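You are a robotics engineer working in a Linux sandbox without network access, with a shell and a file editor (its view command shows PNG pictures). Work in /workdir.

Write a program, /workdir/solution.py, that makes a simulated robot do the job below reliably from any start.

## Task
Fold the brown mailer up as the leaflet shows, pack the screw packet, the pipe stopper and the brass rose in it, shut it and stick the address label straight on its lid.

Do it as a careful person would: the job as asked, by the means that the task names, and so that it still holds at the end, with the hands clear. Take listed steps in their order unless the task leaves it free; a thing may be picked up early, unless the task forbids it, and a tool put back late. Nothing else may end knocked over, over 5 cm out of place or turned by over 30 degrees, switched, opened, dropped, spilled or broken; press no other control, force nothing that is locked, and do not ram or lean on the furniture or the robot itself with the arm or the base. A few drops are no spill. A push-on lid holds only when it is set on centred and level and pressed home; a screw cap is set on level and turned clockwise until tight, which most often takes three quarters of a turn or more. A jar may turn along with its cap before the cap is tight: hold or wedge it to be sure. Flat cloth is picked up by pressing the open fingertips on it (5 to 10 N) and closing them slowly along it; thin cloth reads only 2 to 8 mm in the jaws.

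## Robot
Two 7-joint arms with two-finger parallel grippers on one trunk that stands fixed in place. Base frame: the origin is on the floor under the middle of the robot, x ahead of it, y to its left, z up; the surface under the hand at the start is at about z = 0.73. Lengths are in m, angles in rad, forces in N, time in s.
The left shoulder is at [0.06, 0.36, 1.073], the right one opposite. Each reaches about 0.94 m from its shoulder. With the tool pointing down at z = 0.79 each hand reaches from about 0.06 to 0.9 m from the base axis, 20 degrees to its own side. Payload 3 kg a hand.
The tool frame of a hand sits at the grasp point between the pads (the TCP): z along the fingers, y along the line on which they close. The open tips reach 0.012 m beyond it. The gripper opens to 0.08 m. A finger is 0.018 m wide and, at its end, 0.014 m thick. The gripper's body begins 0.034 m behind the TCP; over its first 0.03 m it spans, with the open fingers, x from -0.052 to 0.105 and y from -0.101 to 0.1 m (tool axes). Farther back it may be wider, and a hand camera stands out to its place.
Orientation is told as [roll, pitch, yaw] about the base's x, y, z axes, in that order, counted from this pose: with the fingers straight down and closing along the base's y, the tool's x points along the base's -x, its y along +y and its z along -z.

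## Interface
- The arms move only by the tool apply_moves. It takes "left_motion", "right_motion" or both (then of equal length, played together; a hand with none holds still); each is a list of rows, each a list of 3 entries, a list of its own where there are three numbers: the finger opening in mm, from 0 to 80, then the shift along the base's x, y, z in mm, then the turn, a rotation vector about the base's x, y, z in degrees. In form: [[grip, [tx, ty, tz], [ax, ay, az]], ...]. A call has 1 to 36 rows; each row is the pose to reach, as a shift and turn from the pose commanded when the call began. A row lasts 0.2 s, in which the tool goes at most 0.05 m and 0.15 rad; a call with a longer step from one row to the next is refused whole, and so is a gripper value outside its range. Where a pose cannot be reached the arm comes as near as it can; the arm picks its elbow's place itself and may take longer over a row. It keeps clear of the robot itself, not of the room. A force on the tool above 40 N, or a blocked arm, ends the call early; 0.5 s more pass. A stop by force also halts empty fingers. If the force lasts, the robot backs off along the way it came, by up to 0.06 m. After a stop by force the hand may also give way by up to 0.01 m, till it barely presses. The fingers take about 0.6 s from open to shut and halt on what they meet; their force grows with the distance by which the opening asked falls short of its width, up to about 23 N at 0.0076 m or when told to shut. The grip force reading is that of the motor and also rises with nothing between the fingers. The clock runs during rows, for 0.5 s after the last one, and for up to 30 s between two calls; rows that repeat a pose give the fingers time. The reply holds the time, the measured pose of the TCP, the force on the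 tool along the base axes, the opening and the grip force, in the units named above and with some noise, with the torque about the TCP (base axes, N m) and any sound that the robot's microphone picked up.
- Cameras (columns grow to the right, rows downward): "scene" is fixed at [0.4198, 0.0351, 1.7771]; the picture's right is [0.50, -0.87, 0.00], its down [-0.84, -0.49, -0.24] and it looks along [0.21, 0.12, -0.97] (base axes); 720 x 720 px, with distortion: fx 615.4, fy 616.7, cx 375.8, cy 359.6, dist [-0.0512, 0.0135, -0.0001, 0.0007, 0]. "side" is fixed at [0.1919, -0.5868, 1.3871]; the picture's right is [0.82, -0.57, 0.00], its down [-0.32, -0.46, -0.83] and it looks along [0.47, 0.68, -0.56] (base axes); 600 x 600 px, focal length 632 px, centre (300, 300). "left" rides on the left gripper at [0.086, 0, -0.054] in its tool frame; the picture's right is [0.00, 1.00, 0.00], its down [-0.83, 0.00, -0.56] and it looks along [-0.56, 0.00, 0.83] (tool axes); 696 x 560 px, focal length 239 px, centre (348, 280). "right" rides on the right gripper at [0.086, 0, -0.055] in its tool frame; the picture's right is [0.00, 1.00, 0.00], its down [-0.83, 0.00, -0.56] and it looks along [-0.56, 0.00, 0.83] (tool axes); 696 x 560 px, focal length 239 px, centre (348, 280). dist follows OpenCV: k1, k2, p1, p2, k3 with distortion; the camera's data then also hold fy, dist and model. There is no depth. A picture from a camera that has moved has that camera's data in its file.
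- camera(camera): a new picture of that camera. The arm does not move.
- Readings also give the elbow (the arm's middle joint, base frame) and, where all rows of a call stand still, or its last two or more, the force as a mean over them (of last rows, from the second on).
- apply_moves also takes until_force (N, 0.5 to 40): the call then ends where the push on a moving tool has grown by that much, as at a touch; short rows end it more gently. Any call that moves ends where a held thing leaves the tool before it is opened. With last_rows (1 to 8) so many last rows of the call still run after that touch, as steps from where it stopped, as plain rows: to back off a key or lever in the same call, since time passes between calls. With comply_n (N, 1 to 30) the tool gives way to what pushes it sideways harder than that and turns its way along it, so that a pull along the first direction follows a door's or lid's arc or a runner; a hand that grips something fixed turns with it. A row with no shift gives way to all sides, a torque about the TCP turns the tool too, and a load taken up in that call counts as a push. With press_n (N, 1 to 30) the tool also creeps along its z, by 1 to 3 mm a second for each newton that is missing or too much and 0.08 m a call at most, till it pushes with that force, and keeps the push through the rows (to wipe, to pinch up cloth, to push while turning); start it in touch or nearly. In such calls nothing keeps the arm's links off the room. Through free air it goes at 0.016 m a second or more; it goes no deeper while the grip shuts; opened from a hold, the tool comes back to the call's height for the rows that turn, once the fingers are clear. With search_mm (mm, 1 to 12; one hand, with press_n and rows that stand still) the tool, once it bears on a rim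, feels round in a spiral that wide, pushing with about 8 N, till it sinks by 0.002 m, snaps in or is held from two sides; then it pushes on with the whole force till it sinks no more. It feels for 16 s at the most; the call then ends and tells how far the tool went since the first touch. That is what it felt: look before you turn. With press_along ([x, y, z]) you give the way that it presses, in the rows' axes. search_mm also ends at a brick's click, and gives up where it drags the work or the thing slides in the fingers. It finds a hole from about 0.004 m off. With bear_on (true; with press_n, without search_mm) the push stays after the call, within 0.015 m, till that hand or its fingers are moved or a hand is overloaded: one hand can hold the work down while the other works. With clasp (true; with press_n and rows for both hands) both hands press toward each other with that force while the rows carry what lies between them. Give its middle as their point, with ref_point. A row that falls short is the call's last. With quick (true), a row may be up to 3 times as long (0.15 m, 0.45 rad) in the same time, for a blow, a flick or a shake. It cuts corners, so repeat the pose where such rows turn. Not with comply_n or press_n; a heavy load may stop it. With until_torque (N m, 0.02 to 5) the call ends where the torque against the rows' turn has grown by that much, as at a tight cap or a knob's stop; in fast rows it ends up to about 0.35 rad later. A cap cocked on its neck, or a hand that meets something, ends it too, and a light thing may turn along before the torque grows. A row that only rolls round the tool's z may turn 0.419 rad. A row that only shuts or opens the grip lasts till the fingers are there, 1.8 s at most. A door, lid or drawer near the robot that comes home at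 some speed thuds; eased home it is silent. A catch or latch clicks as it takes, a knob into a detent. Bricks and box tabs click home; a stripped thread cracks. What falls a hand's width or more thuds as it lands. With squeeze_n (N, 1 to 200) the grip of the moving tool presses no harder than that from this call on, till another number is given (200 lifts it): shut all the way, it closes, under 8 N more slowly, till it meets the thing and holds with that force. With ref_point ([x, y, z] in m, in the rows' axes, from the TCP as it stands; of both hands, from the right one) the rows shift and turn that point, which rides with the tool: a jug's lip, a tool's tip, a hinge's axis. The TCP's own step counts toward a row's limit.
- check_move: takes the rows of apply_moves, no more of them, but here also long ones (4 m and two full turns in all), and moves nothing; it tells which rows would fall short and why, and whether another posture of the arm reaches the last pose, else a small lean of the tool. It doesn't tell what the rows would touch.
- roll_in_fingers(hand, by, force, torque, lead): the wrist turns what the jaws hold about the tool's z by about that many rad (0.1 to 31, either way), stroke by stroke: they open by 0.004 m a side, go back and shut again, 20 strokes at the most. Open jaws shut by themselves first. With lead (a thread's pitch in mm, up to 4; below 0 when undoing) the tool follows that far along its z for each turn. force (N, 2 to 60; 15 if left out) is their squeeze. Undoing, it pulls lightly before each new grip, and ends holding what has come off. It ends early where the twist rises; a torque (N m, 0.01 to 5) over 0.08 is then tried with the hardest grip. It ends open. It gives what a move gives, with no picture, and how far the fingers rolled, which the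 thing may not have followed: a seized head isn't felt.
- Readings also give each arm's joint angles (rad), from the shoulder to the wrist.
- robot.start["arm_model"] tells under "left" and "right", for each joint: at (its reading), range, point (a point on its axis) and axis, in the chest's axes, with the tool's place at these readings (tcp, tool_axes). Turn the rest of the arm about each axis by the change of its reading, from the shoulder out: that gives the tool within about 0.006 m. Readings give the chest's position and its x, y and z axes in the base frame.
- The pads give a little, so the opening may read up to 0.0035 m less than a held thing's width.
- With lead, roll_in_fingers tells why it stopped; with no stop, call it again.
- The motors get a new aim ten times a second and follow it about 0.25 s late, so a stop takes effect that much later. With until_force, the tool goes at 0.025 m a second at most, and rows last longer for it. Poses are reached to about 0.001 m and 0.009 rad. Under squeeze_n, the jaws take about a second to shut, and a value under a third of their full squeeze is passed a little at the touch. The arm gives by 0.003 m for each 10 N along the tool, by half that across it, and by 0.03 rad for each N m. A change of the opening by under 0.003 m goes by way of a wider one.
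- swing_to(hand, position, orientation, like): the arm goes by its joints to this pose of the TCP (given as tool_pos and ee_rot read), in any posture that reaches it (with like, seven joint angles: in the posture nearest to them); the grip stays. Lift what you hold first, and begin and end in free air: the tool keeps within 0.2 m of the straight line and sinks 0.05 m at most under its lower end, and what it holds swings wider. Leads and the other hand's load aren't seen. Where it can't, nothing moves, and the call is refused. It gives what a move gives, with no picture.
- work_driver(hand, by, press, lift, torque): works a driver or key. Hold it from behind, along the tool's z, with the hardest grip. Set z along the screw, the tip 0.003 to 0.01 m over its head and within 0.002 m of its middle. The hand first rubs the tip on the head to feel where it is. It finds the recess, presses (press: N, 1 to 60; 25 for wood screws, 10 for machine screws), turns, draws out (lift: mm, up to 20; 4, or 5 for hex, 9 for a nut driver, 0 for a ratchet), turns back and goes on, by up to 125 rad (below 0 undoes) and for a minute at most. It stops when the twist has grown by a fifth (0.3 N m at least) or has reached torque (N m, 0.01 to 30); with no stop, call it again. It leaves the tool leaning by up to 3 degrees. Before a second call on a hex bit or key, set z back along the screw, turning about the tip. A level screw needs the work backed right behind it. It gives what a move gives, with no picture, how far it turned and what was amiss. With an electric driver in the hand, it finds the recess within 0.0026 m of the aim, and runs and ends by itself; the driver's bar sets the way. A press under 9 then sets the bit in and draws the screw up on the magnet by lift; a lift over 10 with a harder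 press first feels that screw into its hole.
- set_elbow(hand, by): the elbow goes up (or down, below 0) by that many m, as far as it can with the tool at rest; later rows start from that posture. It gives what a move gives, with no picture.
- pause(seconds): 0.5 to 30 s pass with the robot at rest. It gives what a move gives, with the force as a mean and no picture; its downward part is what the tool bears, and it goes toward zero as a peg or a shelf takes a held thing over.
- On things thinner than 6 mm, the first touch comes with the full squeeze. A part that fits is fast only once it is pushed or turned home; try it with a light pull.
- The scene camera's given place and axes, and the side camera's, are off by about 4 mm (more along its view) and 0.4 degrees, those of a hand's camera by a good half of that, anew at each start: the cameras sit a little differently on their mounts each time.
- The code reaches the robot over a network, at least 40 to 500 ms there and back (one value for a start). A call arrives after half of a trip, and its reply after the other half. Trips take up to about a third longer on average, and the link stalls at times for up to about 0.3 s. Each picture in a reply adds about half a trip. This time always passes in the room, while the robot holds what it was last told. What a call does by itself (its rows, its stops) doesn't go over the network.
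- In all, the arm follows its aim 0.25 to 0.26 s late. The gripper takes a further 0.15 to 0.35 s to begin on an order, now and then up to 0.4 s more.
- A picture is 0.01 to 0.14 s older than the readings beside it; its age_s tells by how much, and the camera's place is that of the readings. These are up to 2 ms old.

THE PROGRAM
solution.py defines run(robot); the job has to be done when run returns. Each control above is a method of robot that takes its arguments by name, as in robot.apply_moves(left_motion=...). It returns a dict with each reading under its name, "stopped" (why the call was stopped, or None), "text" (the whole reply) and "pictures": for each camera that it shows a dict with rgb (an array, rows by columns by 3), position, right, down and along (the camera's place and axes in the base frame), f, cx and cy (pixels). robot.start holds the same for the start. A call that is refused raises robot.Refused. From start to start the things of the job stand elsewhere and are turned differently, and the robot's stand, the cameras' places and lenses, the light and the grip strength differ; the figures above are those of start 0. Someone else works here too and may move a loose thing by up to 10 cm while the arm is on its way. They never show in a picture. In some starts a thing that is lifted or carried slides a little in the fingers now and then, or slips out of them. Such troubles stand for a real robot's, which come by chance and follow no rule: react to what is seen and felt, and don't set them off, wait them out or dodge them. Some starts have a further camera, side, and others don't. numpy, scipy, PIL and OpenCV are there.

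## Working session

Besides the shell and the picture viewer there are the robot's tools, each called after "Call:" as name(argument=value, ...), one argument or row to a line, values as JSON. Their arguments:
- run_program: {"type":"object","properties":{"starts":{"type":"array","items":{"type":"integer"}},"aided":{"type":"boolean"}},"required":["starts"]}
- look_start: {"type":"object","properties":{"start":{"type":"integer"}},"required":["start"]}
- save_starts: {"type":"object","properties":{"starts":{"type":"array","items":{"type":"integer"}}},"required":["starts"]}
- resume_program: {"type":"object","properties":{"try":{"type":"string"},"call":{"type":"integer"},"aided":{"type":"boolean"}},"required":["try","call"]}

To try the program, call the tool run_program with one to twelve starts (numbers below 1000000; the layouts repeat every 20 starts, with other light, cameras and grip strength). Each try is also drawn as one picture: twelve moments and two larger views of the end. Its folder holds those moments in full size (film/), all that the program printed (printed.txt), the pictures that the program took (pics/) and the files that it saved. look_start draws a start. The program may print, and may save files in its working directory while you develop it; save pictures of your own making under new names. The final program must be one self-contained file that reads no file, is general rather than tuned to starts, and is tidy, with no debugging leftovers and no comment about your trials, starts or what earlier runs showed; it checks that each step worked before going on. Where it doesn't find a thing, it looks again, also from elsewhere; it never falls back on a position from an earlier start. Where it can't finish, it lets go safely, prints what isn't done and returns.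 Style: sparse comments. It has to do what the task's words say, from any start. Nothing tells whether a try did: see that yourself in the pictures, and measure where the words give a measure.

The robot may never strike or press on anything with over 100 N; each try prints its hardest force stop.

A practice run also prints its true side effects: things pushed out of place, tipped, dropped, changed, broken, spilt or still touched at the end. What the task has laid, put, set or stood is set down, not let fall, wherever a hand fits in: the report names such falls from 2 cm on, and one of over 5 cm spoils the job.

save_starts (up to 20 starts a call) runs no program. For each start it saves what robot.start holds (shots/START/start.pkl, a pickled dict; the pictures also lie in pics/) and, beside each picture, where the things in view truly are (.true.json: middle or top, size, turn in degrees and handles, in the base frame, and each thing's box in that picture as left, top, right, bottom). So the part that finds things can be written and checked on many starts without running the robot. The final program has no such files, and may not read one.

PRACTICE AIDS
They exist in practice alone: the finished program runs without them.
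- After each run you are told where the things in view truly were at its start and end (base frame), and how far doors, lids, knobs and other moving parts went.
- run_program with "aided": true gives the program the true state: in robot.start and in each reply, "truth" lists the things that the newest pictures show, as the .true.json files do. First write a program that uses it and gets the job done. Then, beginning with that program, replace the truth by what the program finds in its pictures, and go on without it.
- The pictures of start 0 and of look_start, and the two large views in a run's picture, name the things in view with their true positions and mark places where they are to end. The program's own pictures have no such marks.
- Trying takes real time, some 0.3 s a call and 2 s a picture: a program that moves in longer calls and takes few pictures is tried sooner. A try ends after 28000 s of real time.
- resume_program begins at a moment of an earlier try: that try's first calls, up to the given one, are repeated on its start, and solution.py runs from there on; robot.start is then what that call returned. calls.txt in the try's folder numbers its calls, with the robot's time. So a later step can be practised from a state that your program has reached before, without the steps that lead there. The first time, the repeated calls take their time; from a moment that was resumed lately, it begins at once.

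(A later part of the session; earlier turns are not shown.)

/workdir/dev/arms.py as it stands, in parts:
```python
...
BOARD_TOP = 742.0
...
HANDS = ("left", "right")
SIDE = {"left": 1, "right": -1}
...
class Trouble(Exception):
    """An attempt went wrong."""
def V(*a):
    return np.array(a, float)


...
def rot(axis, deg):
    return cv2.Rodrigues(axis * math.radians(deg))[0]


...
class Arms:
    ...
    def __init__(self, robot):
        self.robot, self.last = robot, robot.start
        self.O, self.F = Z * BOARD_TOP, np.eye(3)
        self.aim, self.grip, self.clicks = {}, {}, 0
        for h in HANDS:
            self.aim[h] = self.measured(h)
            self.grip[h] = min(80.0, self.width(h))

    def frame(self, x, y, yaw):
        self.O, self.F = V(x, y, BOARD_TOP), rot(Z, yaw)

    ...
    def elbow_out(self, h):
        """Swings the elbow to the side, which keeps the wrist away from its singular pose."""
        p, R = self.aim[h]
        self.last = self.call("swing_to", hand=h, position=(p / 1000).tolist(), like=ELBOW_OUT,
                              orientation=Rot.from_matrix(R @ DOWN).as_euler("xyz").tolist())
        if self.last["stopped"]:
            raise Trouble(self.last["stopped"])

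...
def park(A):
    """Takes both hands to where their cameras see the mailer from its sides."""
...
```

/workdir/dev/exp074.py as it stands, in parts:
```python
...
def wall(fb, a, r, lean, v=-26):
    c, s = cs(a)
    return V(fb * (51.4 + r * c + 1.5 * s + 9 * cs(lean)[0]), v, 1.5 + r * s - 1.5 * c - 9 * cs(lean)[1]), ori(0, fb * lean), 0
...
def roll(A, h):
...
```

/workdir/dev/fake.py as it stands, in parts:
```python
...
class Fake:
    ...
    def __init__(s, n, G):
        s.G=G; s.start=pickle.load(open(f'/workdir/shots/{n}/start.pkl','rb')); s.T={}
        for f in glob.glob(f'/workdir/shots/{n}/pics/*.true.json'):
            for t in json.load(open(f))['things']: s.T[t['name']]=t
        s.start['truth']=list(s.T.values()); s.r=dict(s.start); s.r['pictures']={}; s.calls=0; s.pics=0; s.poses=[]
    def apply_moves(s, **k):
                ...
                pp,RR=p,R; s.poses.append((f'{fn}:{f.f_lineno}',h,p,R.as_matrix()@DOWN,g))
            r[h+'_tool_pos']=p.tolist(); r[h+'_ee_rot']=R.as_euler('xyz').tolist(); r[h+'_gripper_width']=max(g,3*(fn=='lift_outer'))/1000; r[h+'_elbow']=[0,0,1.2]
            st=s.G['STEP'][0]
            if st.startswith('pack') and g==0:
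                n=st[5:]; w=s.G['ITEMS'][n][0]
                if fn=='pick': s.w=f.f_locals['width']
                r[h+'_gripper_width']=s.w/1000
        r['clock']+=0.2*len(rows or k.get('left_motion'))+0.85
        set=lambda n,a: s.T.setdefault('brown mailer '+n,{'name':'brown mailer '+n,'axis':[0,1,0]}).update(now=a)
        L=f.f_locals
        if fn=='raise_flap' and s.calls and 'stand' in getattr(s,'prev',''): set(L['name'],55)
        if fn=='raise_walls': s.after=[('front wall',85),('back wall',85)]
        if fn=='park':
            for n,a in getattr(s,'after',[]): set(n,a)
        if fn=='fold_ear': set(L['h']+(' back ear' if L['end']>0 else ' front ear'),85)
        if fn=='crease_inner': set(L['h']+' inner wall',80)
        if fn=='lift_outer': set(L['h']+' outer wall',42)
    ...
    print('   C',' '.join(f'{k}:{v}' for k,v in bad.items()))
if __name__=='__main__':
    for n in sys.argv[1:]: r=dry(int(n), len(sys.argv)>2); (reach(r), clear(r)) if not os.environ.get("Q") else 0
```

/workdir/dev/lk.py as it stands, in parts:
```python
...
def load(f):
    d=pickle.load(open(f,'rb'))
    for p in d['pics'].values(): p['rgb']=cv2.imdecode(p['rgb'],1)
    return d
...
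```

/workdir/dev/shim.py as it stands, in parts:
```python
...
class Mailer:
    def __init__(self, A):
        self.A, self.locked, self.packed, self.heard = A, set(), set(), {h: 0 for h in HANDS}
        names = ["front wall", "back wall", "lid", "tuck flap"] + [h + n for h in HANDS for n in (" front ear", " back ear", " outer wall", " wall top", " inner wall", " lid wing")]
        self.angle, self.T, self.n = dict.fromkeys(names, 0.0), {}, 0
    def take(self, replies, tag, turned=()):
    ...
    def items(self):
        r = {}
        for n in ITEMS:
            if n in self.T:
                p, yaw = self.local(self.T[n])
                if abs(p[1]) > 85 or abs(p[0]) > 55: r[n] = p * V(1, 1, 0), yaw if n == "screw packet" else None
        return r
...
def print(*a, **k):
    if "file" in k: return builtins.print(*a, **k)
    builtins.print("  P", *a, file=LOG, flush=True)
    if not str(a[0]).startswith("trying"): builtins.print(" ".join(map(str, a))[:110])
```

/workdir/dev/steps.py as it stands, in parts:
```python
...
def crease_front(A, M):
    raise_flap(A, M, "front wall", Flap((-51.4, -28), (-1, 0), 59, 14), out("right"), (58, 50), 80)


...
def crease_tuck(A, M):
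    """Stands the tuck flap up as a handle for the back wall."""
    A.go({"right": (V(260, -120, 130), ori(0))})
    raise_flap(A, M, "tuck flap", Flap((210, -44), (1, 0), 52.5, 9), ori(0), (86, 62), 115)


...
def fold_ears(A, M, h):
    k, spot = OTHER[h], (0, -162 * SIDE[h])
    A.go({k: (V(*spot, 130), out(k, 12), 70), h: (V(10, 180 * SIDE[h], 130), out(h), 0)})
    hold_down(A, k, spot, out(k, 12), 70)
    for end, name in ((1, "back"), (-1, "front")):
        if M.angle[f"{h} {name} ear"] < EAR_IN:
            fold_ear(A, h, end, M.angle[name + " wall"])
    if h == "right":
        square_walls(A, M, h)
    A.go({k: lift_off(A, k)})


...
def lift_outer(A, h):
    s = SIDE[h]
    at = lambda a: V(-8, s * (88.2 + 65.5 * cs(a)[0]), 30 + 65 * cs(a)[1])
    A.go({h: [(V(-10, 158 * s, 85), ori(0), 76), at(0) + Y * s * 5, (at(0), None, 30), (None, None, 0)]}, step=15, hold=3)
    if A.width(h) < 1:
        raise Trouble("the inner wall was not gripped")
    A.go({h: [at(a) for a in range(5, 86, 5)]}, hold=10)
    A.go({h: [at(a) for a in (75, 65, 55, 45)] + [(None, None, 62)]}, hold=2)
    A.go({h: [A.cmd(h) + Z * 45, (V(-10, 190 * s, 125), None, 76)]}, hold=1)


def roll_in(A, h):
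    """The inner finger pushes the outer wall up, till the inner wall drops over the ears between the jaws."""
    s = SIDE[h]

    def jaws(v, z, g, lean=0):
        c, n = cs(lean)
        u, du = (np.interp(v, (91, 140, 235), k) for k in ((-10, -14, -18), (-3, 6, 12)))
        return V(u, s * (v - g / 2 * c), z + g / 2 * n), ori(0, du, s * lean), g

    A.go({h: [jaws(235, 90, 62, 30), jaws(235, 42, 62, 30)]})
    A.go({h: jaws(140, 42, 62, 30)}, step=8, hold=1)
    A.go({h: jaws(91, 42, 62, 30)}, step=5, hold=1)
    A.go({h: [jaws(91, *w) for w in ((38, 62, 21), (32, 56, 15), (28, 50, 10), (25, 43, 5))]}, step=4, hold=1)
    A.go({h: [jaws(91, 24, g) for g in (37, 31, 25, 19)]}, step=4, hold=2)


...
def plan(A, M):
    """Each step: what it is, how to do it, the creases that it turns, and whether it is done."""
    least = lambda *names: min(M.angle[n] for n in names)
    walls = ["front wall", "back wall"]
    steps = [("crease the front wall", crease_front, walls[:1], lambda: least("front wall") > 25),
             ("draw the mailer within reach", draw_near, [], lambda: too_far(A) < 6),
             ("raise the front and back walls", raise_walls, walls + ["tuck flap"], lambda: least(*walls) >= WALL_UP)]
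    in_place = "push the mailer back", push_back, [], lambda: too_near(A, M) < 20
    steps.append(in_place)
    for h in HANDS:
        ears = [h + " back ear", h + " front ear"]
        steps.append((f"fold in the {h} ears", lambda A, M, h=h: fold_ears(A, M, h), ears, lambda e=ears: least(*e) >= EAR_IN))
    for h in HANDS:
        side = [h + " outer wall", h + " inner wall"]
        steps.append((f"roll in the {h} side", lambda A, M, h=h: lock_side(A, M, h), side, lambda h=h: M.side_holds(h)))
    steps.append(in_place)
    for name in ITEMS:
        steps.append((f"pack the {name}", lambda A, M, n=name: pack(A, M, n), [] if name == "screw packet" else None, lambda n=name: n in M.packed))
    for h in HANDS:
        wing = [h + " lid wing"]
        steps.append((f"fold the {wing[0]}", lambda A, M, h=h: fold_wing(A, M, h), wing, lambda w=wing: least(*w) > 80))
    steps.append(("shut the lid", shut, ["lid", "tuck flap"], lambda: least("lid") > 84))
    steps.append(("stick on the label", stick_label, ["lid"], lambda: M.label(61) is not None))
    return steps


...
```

View /workdir/dev/b.png

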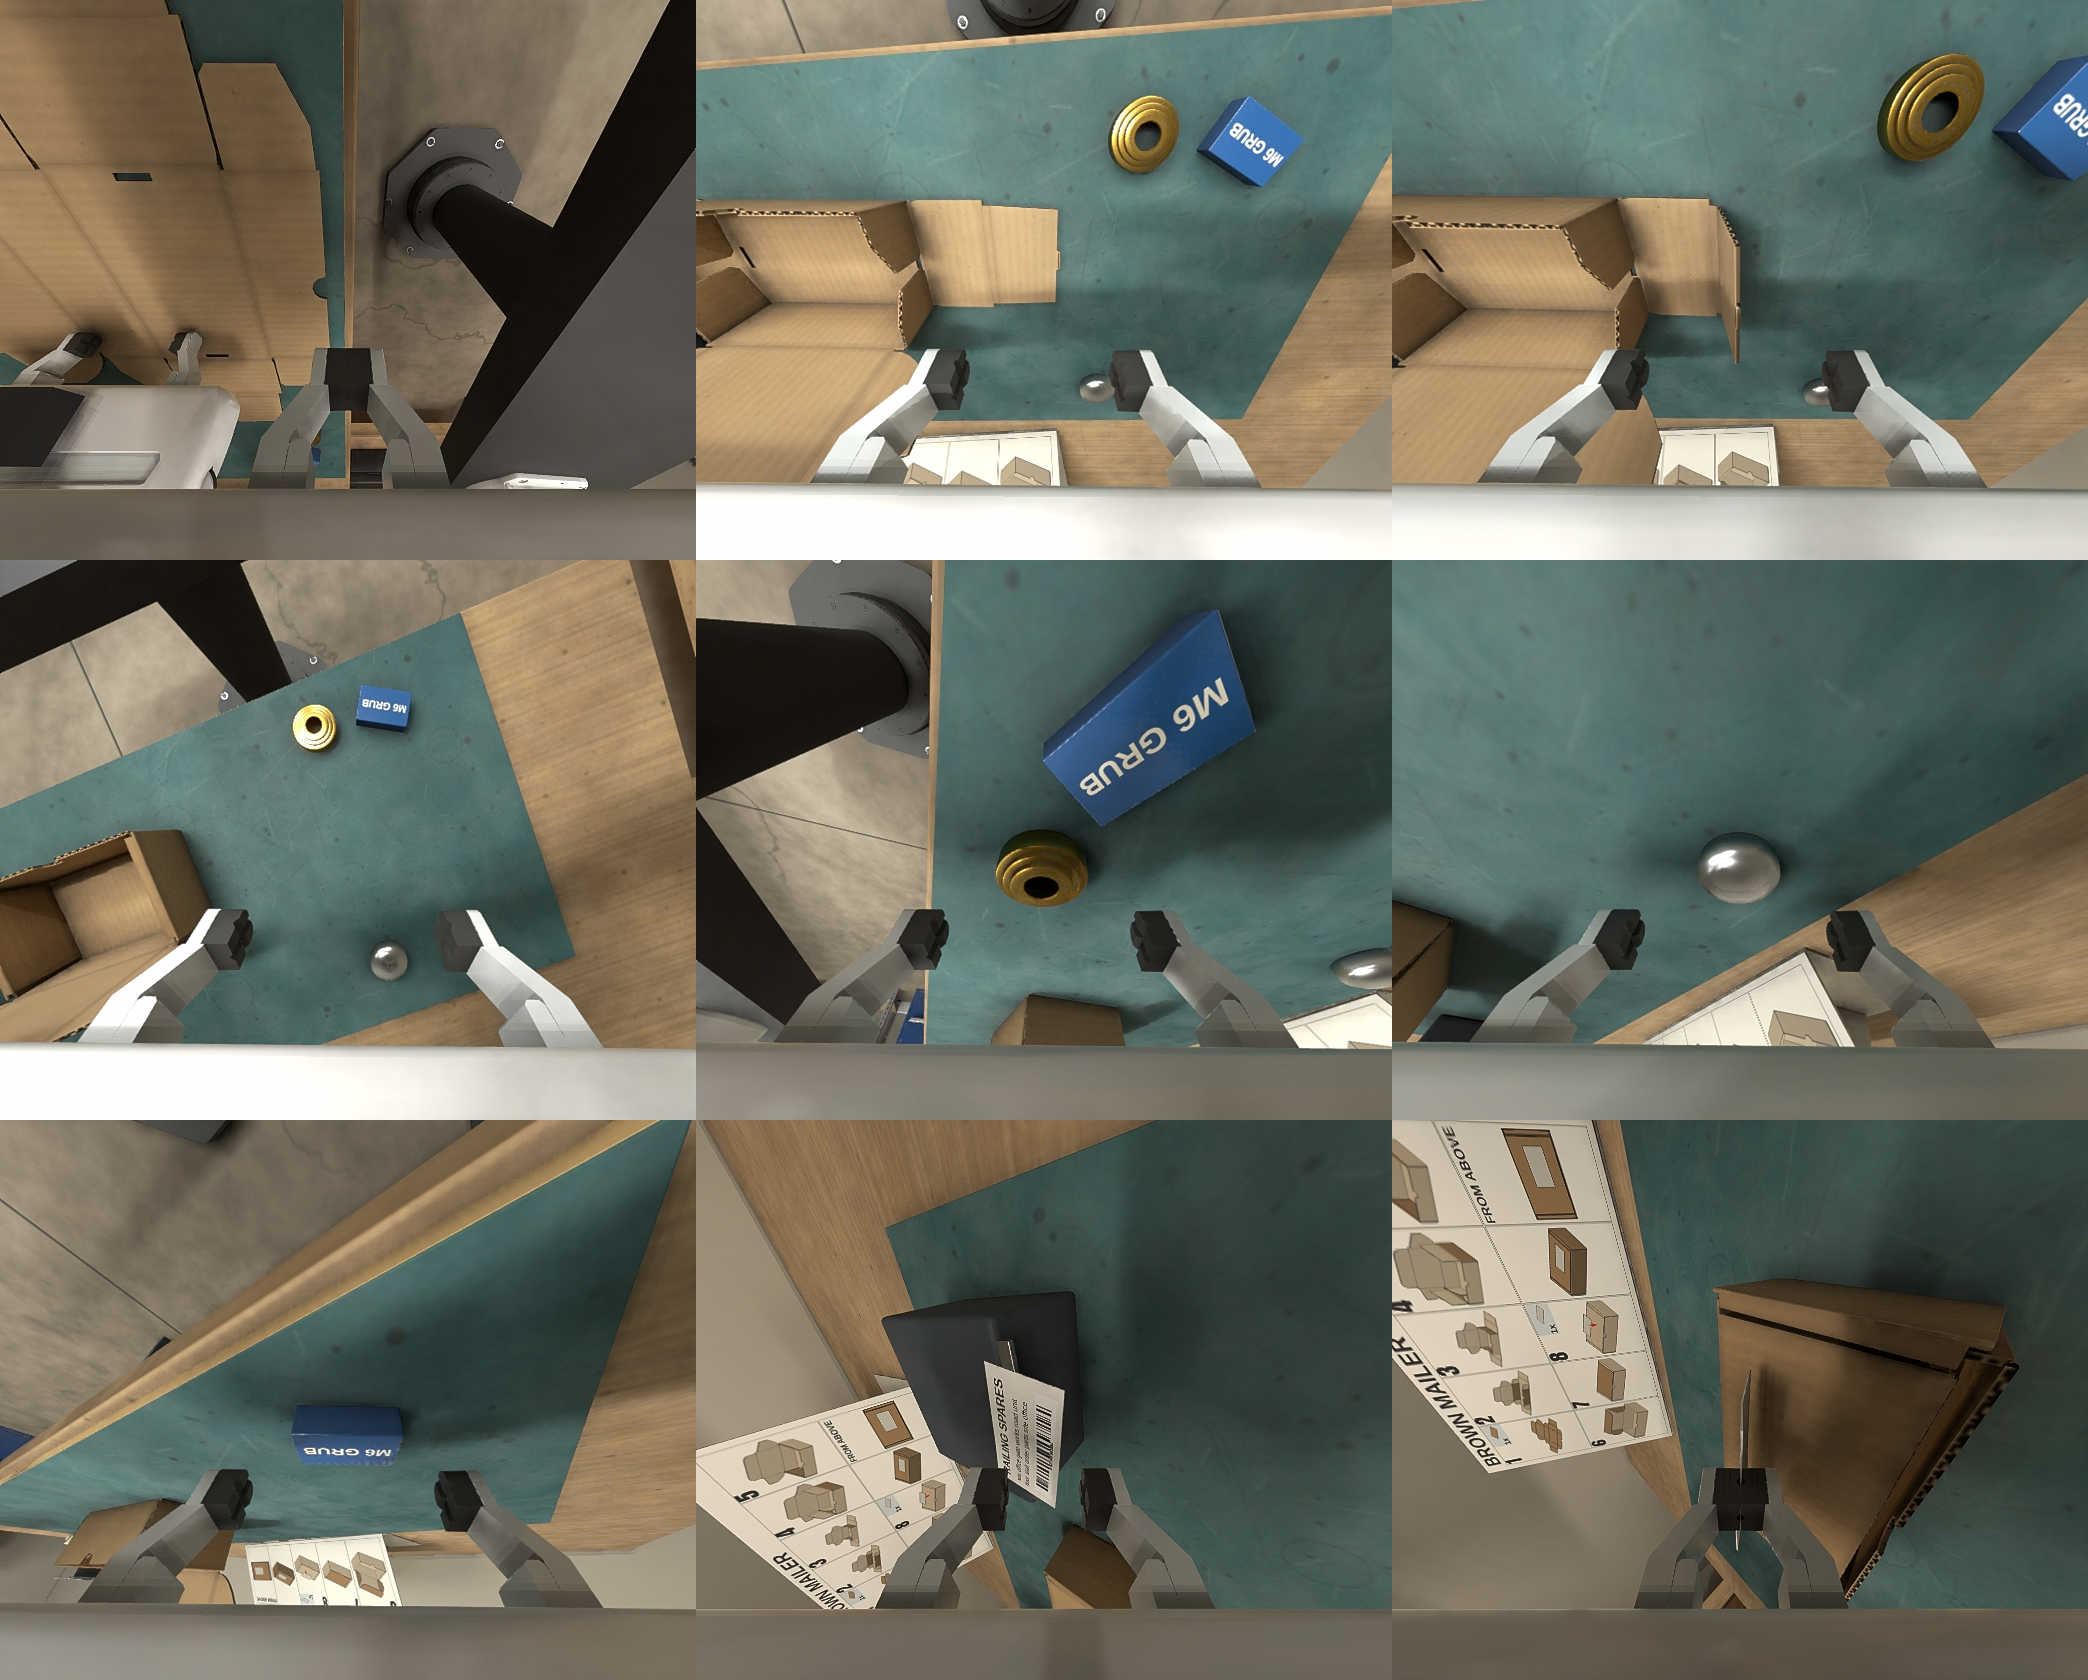

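View /workdir/dev/a.png

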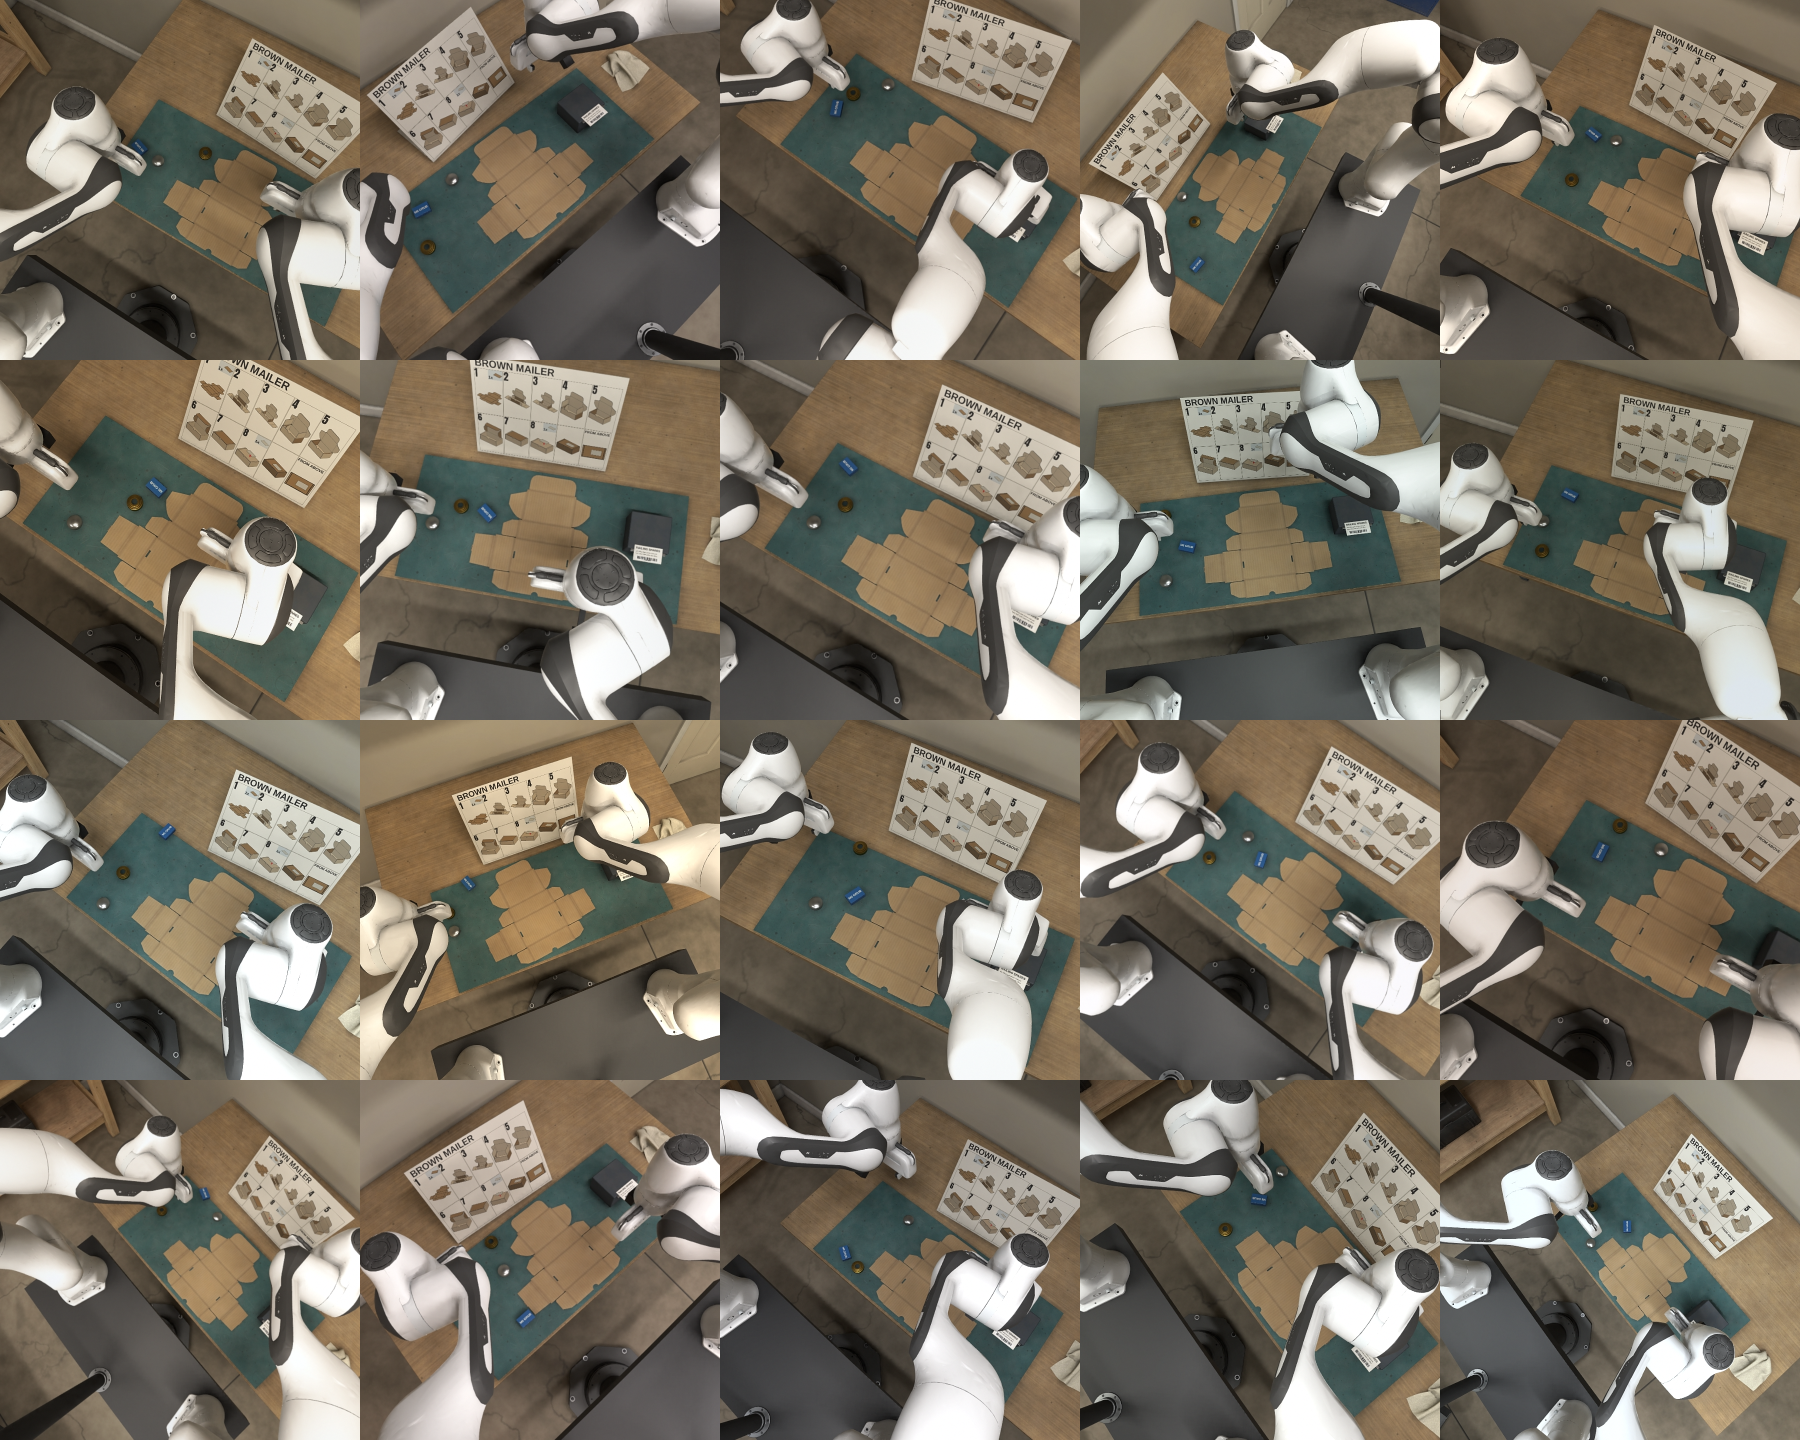

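```bash
cd /workdir && cat > dev/sight.py <<'E'


# ---------------------------------------------------------------- sight

def both_sides(half):
    return half + [(u, -v) for u, v in half[::-1]]


def blank():
    """Each panel: the one it hangs on, a point and the axis of that crease, and its outline when flat."""
    panels = {"floor": (None, (0, 0), X, both_sides([(-51.4, 88.2), (51.4, 88.2)])),
              "front wall": ("floor", (-51.4, 0), Y, both_sides([(-110.5, 85), (-51.4, 85)])),
              "back wall": ("floor", (51.4, 0), -Y, both_sides([(51.4, 85), (110.3, 85)])),
              "lid": ("back wall", (110.3, 0), -Y, both_sides([(110.3, 77), (210, 77)])),
              "tuck flap": ("lid", (210, 0), -Y, both_sides([(210, 73), (241, 73), (256, 66), (262.5, 51)]))}
    ear = [(54.5, 85), (108, 85), (108, 107), (92, 132), (54.5, 132)]
    wing = [(113, 77), (203, 77), (186, 128), (156, 128), (142, 120), (132, 112), (123, 103), (117, 92)]
    strip = lambda u0, v0, u1, v1: [(-u0, v0), (u0, v0), (u1, v1), (-u1, v1)]
    for h, s in SIDE.items():
        for name, parent, outline in (("front ear", "front wall", [(-u, v) for u, v in ear]), ("back ear", "back wall", ear),
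                                      ("lid wing", "lid", wing), ("outer wall", "floor", strip(53, 88.2, 53, 147.2)),
                                      ("wall top", h + " outer wall", strip(48.5, 147.2, 48.5, 154)),
                                      ("inner wall", h + " wall top", strip(48.5, 154, 45.5, 209.5))):
            panels[f"{h} {name}"] = parent, (0, outline[0][1] * s), X * s, [(u, v * s) for u, v in outline]
    return panels


class Net:
    """The mailer's shape. A state gives its x, y and yaw and each crease's angle; an inner wall's counts from the outer wall."""

    def __init__(self):
        self.panels = blank()
        self.outlines = [np.c_[p[3], np.full(len(p[3]), 1.5)] for p in self.panels.values()]
        self.map, marks = np.full((440, 390), -1, np.int16), []
        for k, P in enumerate(self.outlines):
            cv2.fillConvexPoly(self.map, np.int32(np.round(P[:, :2] + (120, 220))), k)
            for a, b in zip(P, np.roll(P, -1, 0)):
                length = np.linalg.norm(b - a)
                n = np.cross(b - a, Z) / length
                n *= np.sign(n @ (a - P.mean(0)))
                count = round(length / 5)
                marks += [(k, *(a + (b - a) * (i + 0.5) / count), *n) for i in range(count)]
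        marks = np.array(marks)
        self.owner, self.mark, self.normal = marks[:, 0].astype(int), marks[:, 1:4], marks[:, 4:]

    def frames(self, state):
        angle = dict(state)
        for h in HANDS:
            angle[h + " wall top"] = np.interp(state[h + " inner wall"], (0, 75, 180), (0, 52, 90))
            angle[h + " inner wall"] -= angle[h + " wall top"]
        T = {"floor": (rot(Z, state["yaw"]), V(state["x"], state["y"], BOARD_TOP))}
        for name, (parent, point, axis, _) in list(self.panels.items())[1:]:
            (R0, t0), R, p = T[parent], rot(axis, angle[name]), V(*point, 1.5)
            T[name] = R0 @ R, t0 + R0 @ (p - R @ p)
        return [np.array(a) for a in zip(*T.values())]

    def polygons(self, state):
        return [P @ R.T + t for P, R, t in zip(self.outlines, *self.frames(state))]

    def rim(self, state, view, marks):
        """Marks along the panels' edges: in the room, in the picture, and a step outward there."""
        R, t = (a[self.owner[marks]] for a in self.frames(state))
        p = np.einsum("nij,nj->ni", R, self.mark[marks]) + t
        n, face = np.einsum("nij,nj->ni", R, self.normal[marks]), R[:, :, 2]
        w = np.cross(np.cross(n, face), p - view.C)
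        w *= np.sign((w * n).sum(1, keepdims=True))
        p = p + 1.5 * face * np.sign((w * face).sum(1, keepdims=True))
        q = view.project(p)
        along = view.project(p + np.cross(n, face)) - q
        outward = along[:, ::-1] * (1, -1) / (np.linalg.norm(along, axis=1, keepdims=True) + 1e-9)
        return p, q, outward * np.sign((outward * (w @ view.R.T)[:, :2]).sum(1, keepdims=True))

    def hidden(self, state, eye, p):
        R, t = self.frames(state)
        a, b = np.einsum("kji,kj->ki", R, eye - t)[:, None], np.einsum("kji,knj->kni", R, p - t[:, None])
        share = (a[..., 2] - 1.5) / (a[..., 2] - b[..., 2] + 1e-9)
        hit = np.clip(a + (b - a) * share[..., None] + (120.5, 220.5, 0), 0, (389, 439, 0)).astype(int)
        inside = self.map[hit[..., 1], hit[..., 0]] == np.arange(len(R))[:, None]
        return (inside & (share > 0) & (share < 0.98)).any(0)


def sample(image, q):
    q = np.float32(np.clip(q, -9, 9999))
    return cv2.remap(image, q.reshape(len(q), -1, 2), None, cv2.INTER_LINEAR).reshape(q.shape[:-1])


class View:
    """A picture, with its colours judged against the board's."""

    def __init__(self, name, picture):
        rgb, self.name, self.f, self.c = picture["rgb"], name, picture["f"], V(picture["cx"], picture["cy"])
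        if "dist" in picture:
            K = lambda fy: V((self.f, 0, self.c[0]), (0, fy, self.c[1]), Z)
            rgb = cv2.undistort(rgb, K(picture["fy"]), np.array(picture["dist"]), None, K(self.f))
        self.given = 1000 * np.array(picture["position"]), V(picture["right"], picture["down"], picture["along"])
        self.C, self.R = self.given
        r, g, b = cv2.split(cv2.GaussianBlur(np.float32(rgb), (0, 0), 0.8) + 4)
        red, blue, teal = np.log(r / g), np.log(b / g), (-0.28, -0.05)
        for width in (0.2, 0.12, 0.1, 0.1):
            near = (np.hypot(red - teal[0], blue - teal[1]) < width) & (g > 30)
            if near.any():
                teal = np.median(red[near]), np.median(blue[near])
        self.red, self.blue = red - teal[0] - 0.31, blue - teal[1]
        self.light = np.log(g / (np.median(g[near]) if near.any() else 80))
        self.board = (self.red < -0.17) & (abs(self.blue) < 0.2)
        self.card = (self.red > 0.08) & (self.blue < -0.15) & (self.blue > -3.2 * self.red - 0.1)
        self.tone = r * math.exp(-teal[0] - 0.28) - g
        self.slope = [cv2.Sobel(self.light, cv2.CV_32F, *d) / 8 for d in ((1, 0), (0, 1))]

    def correct(self, error):
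        C, R = self.given
        self.C, self.R = C + error[:3] @ R, cv2.Rodrigues(np.radians(error[3:]))[0] @ R

    def project(self, P):
        q = (P - self.C) @ self.R.T
        return q[..., :2] / np.maximum(q[..., 2:], 10) * self.f + self.c - PIX

    def cover(self, polygons, shrink=1):
        mask = np.zeros([n // shrink for n in self.light.shape], np.uint8)
        q = np.int32(((self.project(np.concatenate(polygons)) + 0.5) / shrink - 0.5) * 16)
        for outline in np.split(q, np.cumsum([len(P) for P in polygons])[:-1]):
            cv2.fillConvexPoly(mask, cv2.convexHull(outline), 1, shift=4)
        return mask

    def weigh(self, board):
        """Card counts only against the board, since the table is brown too."""
        self.over_board = self.cover([board]) > 0
        self.vote = np.float32(self.card & self.over_board) - self.board
        self.coarse = cv2.resize(self.vote, [n // 2 for n in self.vote.shape[::-1]], interpolation=cv2.INTER_AREA)


def total(image, mask):
    return cv2.mean(image, mask)[0] * cv2.countNonZero(mask)


def climb(score, state, names, steps):
    best = score(state)
    for step in steps:
        for _ in range(12):
            before = best
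            for name in names:
                for d in (step, -step):
                    trial = {**state, name: state[name] + (d / 2 if name == "yaw" else d)}
                    merit = score(trial)
                    if merit > best:
                        best, state = merit, trial
            if best == before:
                break
    return state


def grid(z, step=2):
    """Places at this height over the table, in the base frame."""
    x, y = np.meshgrid(np.arange(200, 950, step), np.arange(-700, 650, step))
    return np.dstack([x, y, np.full(x.shape, BOARD_TOP + z)])


POSE = ["x", "y", "yaw"]
PIX = 0.5
CAMERAS = HANDS + ("scene",)


class Mailer:
    """What the cameras tell of the mailer and of the things around it."""

    def __init__(self, A):
        self.A, self.net, self.views = A, Net(), []
        self.creases = [n for n in self.net.panels if n != "floor" and "top" not in n]
        self.angle = dict.fromkeys(POSE + self.creases, 0.0)
        self.error = {c: np.zeros(6) for c in CAMERAS}
        self.locked, self.packed, self.heard = set(), set(), dict.fromkeys(HANDS, 0)

    def shoot(self, *cameras):
        self.views = [View(c, self.A.call("camera", camera=c)["pictures"][c]) for c in cameras]
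        self.prepare()

    def prepare(self):
        for view in self.views:
            view.correct(self.error[view.name])
            view.weigh(self.board)

    def find_board(self):
        P = grid(0)
        teal = sum(sample(np.float32(view.board), view.project(P)) for view in self.views) > 0.6
        teal = cv2.morphologyEx(np.uint8(teal), cv2.MORPH_OPEN, np.ones((7, 7))) > 0
        if teal.sum() < 5000:
            raise Trouble("the board is not to be seen")
        (x, y), size, turn = cv2.minAreaRect(np.float32(P[teal][:, :2]))
        self.middle = V(x, y, BOARD_TOP)
        corners = cv2.boxPoints(((x, y), np.subtract(size, 6), turn))
        self.board = np.c_[corners, np.full(4, BOARD_TOP)]
        self.prepare()

    def on_board(self, p):
        return p @ self.A.F.T + self.A.O - self.middle

    def overlap(self, state):
        polygons = self.net.polygons(state)
        return sum(total(view.coarse, view.cover(polygons, 2)) for view in self.views)

    def misfit(self, state):
        return 1 - self.overlap(state) / (1 + sum(np.maximum(view.coarse, 0).sum() for view in self.views))

    def contrast(self, state, name):
        """How well a panel's edges show where they should, against other card too."""
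        marks, merit = self.net.owner == list(self.net.panels).index(name), 0
        for view in self.views:
            p, q, n = self.net.rim(state, view, marks)
            q = q[:, None] + n[:, None] * np.arange(-2, 2)[:, None]
            slope = abs(sum(sample(s, q) * n[:, i, None] for i, s in enumerate(view.slope))).max(1)
            seen = ~self.net.hidden(state, view.C, p) & (sample(np.float32(view.card), q).max(1) > 0.5)
            merit += (np.minimum(slope / 0.08, 1) - 0.4) @ seen
        return merit

    def scan(self, state, name):
        top = 182 if "inner" in name else 112
        trials = [{**state, name: a} for a in range(-12 * (top < 180), top, 3)]
        return max(trials, key=lambda s: self.overlap(s) + EDGE * self.contrast(s, name))

    def search(self, state, reach):
        steps = np.arange(-reach, reach + 1, 30)
        trials = [{**state, "x": state["x"] + dx, "y": state["y"] + dy} for dx in steps for dy in steps]
        return climb(self.overlap, max(trials, key=self.overlap), POSE, (16, 8, 4))

    def settle(self, state, turned):
        loose = POSE + [n for n in ("back wall", "front wall", "lid") if state[n] > 15 or n in turned]
        for steps in ((8, 4), (4, 2)):
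            state = climb(self.overlap, state, loose, steps)
            for name in turned:
                state = self.scan(state, name)
        return state

    def matches(self, state, view, reach):
        """Pairs the marks on the model's outline with the nearby steps from card to board."""
        p, q, n = self.net.rim(state, view, slice(None))
        line = q[:, None] + n[:, None] * np.arange(-reach, reach + 0.1, 0.5)[:, None]
        fall = -np.gradient(sample(view.tone, line), axis=1)
        fall = np.maximum(0, fall - 0.5 * fall.max(1, keepdims=True)) + 1e-9
        edge = (line * fall[..., None]).sum(1) / fall.sum(1)[:, None]
        covered = np.float32(view.cover(self.net.polygons(state)))
        good = ((sample(covered, q + 2.5 * n) < 0.1) & (sample(view.vote, edge - 2 * n) > 0.7)
                & (sample(view.vote, edge + 3 * n) < -0.7))
        return good, edge[good], n[good]

    def refine(self, state, names, cameras=()):
        """Fits the outline to a fraction of a pixel, and with it the errors of these cameras' mounts."""
        guess = np.r_[[state[n] for n in names], np.zeros(6 * len(cameras))]
        doubt = np.r_[[20 if n in POSE else 3 for n in names],
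                      [d * (1 + (c == "scene")) for c in cameras for d in (2, 2, 3, 0.2, 0.2, 0.2)]]

        def unpack(x):
            self.error.update(zip(cameras, x[len(names):].reshape(-1, 6)))
            for view in self.views:
                view.correct(self.error[view.name])
            return {**state, **dict(zip(names, x))}

        def residuals(x):
            now = unpack(x)
            off = np.concatenate([((self.net.rim(now, view, good)[1] - edge) * n).sum(1)
                                  for view, (good, edge, n) in zip(self.views, pairs)])
            return np.r_[off / (1 + off ** 2) ** 0.35, (x - guess) / doubt]

        x = guess
        for reach in (9, 6, 4, 3) if cameras else (5, 3):
            pairs = [self.matches(unpack(x), view, reach) for view in self.views]
            x = least_squares(residuals, x, max_nfev=5).x
        return unpack(x)

    def adopt(self, state):
        self.angle = state
        self.A.frame(*(state[n] for n in POSE))

    def find(self):
        """Finds the flat blank, and calibrates the cameras on it from two places."""
        self.views = [View(c, self.A.robot.start["pictures"][c]) for c in CAMERAS]
        for last in (False, True):
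            self.find_board()
            self.adopt(self.search({**self.angle, "x": self.middle[0], "y": self.middle[1]}, 210))
            if not last:
                first = self.views
                park(self.A)
                self.shoot(*CAMERAS)
                self.views += first
        self.adopt(self.refine(self.angle, POSE, CAMERAS))
        self.find_board()

    def look(self, *hands, turned={}):
        """turned: the creases that may have moved, and the angles they were meant to take."""
        self.shoot(*hands, *["scene"] * (len(hands) == 2))
        before = {**self.angle, "x": self.A.O[0], "y": self.A.O[1], "yaw": self.A.yaw}
        guesses = [before] + [{**before, **turned}] * bool(turned)
        state = max((self.settle(g, turned) for g in guesses), key=self.overlap)
        if self.misfit(state) > 0.15:
            state = max([state] + [self.settle(self.search(g, 120), turned) for g in guesses], key=self.overlap)
        self.adopt(self.refine(state, POSE + self.creases))
EDGE = 4
E
sed -i 's/        self.O, self.F = V(x, y, BOARD_TOP), rot(Z, yaw)/        self.O, self.F, self.yaw = V(x, y, BOARD_TOP), rot(Z, yaw), yaw/; s/        self.O, self.F = Z \* BOARD_TOP, np.eye(3)/        self.frame(0, 0, 0)/' dev/arms.py
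cat > dev/replay.py <<'E'
import sys, glob, pickle, time, math, numpy as np, cv2, os
sys.path.insert(0,'/workdir/dev'); import lk
G={}; exec(compile(open('/workdir/dev/arms.py').read(),'arms','exec'),G); exec(compile(open('/workdir/dev/sight.py').read(),'sight','exec'),G)
exec(os.environ.get('SET',''),G)
G['park']=lambda A:None
class FA(G['Arms']):
    def __init__(s): s.frame(0,0,0); s.robot=s
    def call(s,control,camera): return {'pictures':s.d['pics']}
    def measured(s,h): return s.d['hands'][h][:2]
    def width(s,h): return s.d['hands'][h][2]
def true_pose(d):
    T=d['truth']; m=T.get('brown mailer')
    if not m: return None
    ax=[t['axis'] for n,t in T.items() if n.endswith(('front wall','back wall'))]
    return m['centre'][0]*1000,m['centre'][1]*1000,(math.degrees(math.atan(-ax[0][0]/ax[0][1])) if ax else m['yaw']+90)
def perr(A,d):
    t=true_pose(d)
    return np.array([A.O[0]-t[0],A.O[1]-t[1],A.yaw-t[2]]) if t else np.zeros(3)
def begin(run):
    fs=sorted(glob.glob(run+'/look*.pkl')); A=FA(); M=G['Mailer'](A)
    A.start={'pictures':lk.load(fs[0])['pics']}; A.d=lk.load(fs[1]); M.find(); return A,M,fs
def draw(M,scale=1):
    out=[]
    for v in M.views:
        im=M.A.d['pics'][v.name]['rgb'][:,:,::-1].copy() if v.name!='scene' else np.uint8(np.clip(np.exp(v.light)*70,0,255))[...,None].repeat(3,2)
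        p,q,n=M.net.rim(M.angle,v,slice(None)); hid=M.net.hidden(M.angle,v.C,p)
        im=cv2.resize(im,None,fx=scale,fy=scale)
        for a in q[~hid]: cv2.circle(im,tuple(np.int32(np.clip((a+.5)*scale,-99,9999)).tolist()),1,(0,0,255),-1)
        out.append(im)
    return out
if __name__=='__main__':
    E=[]
    for run in sys.argv[1:]:
        t=time.time(); A,M,fs=begin(run); E.append(perr(A,A.d))
        print(run[5:],np.round(E[-1],2),f'mis{M.misfit(M.angle):.2f}',np.round(M.middle-A.O)[:2],*[np.round(e,1) for e in M.error.values()][:1],f'{time.time()-t:.1f}s')
    print(np.mean(E,0),np.std(E,0))
E
python3 dev/replay.py runs/081_start*
```

```text
081_start41 [ 0.98 -0.28 -0.03] mis0.01 [74.  1.] [-0.7  1.   2.2 -0.1  0.1 -0.2] 5.9s
081_start42 [-0.91  0.58 -0.07] mis0.01 [74.  0.] [-0.5 -0.  -0.8  0.2  0.2 -0.2] 5.5s
081_start43 [-0.96 -0.18 -0.  ] mis0.01 [73.  0.] [-0.3  0.6  0.5 -0.1  0.1  0. ] 4.2s
081_start48 [ 0.98 -1.08 -0.01] mis0.01 [74.  1.] [ 0.9 -2.4  0.2 -0.1  0.1  0.2] 5.9s
081_start51 [-0.37  1.01 -0.35] mis0.01 [ 70. -66.] [ 0.9  0.5  2.1 -0.3  0.1  0. ] 6.7s
081_start53 [-0.02 -0.73 -0.14] mis0.01 [73.  1.] [-0.9 -1.5  2.6  0.2 -0.1 -0. ] 6.9s
081_start54 [-0.59  0.14 -0.01] mis0.01 [74. -0.] [-0.4 -0.1  5.1  0.2  0.2 -0. ] 7.2s
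081_start55 [0.74 0.54 0.03] mis0.01 [73.  0.] [ 1.1 -2.4  3.8  0.   0.1 -0. ] 7.5s
081_start57 [-0.5   1.02 -0.07] mis0.01 [73. -0.] [ 2.2 -1.9  2.7  0.1  0.4  0.2] 7.3s
081_start59 [-0.77 -0.01  0.06] mis0.01 [72.  0.] [ 0.2 -1.  -3.   0.1  0.  -0.1] 6.7s
[-0.14089012  0.10230006 -0.05881803] [0.73236676 0.66454064 0.10988704]
```

```bash
cd /workdir && cat > /tmp/c.py <<'E'
import sys; sys.path.insert(0,'/workdir/dev')
from replay import *
acc={}; rms=[]; E=[]; C=[]
for run in sorted(glob.glob('runs/080_start*')):
    A,M,fs=begin(run); E.append(perr(A,A.d)); C.append(np.concatenate(list(M.error.values())))
    r=[]
    for v in M.views:
        good,edge,n=M.matches(M.angle,v,3); p,q,_=M.net.rim(M.angle,v,good)
        off=((edge-q)*n).sum(1); r.append(np.median(off) if len(off) else 0); r.append(np.median(abs(off)) if len(off) else 0)
        for i,o,pp in zip(np.nonzero(good)[0],off,p):
            if v.name!='scene': acc.setdefault(i,[]).append(o*((pp-v.C)@v.R[2])/v.f)
    rms.append(r)
print(np.round(np.mean(rms,0),2)); print(np.round(np.mean(E,0),2),np.round(np.std(E,0),2)); print(np.round(np.mean(C,0),2),'\n',np.round(np.std(C,0),2)); print(true_pose(A.d))
if len(sys.argv)>1:
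  for k,nm in enumerate(M.net.panels):
    if 'right' in nm: continue
    print(nm,' '.join(f"({M.net.mark[i][0]:.0f},{M.net.mark[i][1]:.0f}){np.median(acc[i]):.1f}" for i in sorted(acc) if M.net.owner[i]==k and len(acc[i])>5 and M.net.mark[i][1]>-5 and (i%2 or abs(np.median(acc[i]))>.7)))
E
python3 /tmp/c.py 1 & SET='PIX=0' python3 /tmp/c.py > /tmp/o2; wait; echo; cat /tmp/o2
```

```text
[ 0.01  0.32 -0.    0.35 -0.04  0.2   0.09  0.35  0.07  0.32 -0.03  0.2 ]
[ 0.32  0.21 -0.09] [0.58 0.51 0.09]
[-0.7  -0.7   2.64 -0.06  0.08 -0.06  0.66 -0.78  1.79  0.04  0.02 -0.04
  0.04  1.76  7.4  -0.12  0.11 -0.05] 
 [1.85 1.03 2.75 0.11 0.14 0.12 1.58 1.38 2.23 0.08 0.15 0.16 2.   1.72
 5.96 0.25 0.23 0.21]
(488.0, 60.0, 0.0)
floor 
front wall (-110,12)-0.2 (-110,22)-0.1 (-110,32)-0.0 (-110,42)0.0 (-110,52)0.0 (-110,62)0.1 (-110,72)0.0 (-110,82)-0.2
back wall 
lid (203,77)1.8 (208,77)0.5
tuck flap (218,73)-0.5 (228,73)-0.5 (238,73)-0.6 (248,70)1.0 (254,67)0.7 (257,64)0.8 (259,58)1.2 (261,54)0.4 (262,43)-0.3 (262,33)-0.3 (262,23)-0.3 (262,13)-0.3 (262,3)-0.1
left front ear (-108,88)0.8 (-108,93)-0.0 (-108,104)-0.8 (-104,113)-0.2 (-99,122)0.2 (-93,130)0.6 (-85,132)-0.0 (-76,132)0.0 (-66,132)0.0 (-57,132)-1.5
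left back ear (108,93)-0.4 (108,104)-1.0 (104,113)-0.3 (99,122)0.0 (93,130)0.3 (85,132)0.0 (76,132)0.0 (66,132)0.0 (57,132)-1.3
left lid wing (202,79)0.6 (199,89)0.3 (196,98)0.2 (193,107)-0.0 (190,116)-0.3 (187,126)-0.7 (184,128)-1.1 (178,128)-1.0 (174,128)-1.0 (168,128)-1.0 (164,128)-1.0 (158,128)-1.0 (154,127)-0.8 (149,124)-0.8 (144,121)-1.1 (140,119)-1.2 (137,116)-1.2 (134,113)-1.2 (130,110)-1.1 (128,108)-1.1 (124,104)-1.1 (122,101)-0.9 (118,94)-0.1
left outer wall (53,135)-0.2 (53,145)-0.1 (-53,145)0.2 (-53,135)0.4
left wall top (-48,151)0.8
left inner wall (48,162)0.3 (48,172)0.3 (47,182)0.3 (46,192)0.4 (46,202)0.3 (43,210)1.5 (38,210)1.5 (33,210)1.4 (28,210)1.5 (23,210)1.5 (18,210)1.5 (13,210)1.5 (8,210)2.2 (3,210)2.6 (-3,210)2.6 (-8,210)2.4 (-13,210)1.3 (-18,210)1.2 (-23,210)1.5 (-28,210)1.4 (-33,210)1.4 (-38,210)1.4 (-43,210)1.5 (-46,207)0.7 (-46,197)0.7 (-46,192)0.7 (-47,187)0.7 (-47,177)0.6 (-48,167)0.6 (-48,157)0.5

[ 0.01  0.34  0.03  0.36 -0.04  0.2   0.07  0.33  0.05  0.31 -0.03  0.2 ]
[ 0.38  0.24 -0.12] [0.6  0.48 0.09]
[-0.01 -0.27  2.6  -0.02  0.08 -0.04  1.11 -0.38  1.7   0.08 -0.   -0.06
  0.2   1.91  7.47 -0.09  0.08 -0.07] 
 [1.83 0.96 2.76 0.11 0.15 0.12 1.57 1.43 2.24 0.08 0.15 0.16 2.06 1.73
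 5.99 0.25 0.23 0.21]
(488.0, 60.0, 0.0)
```

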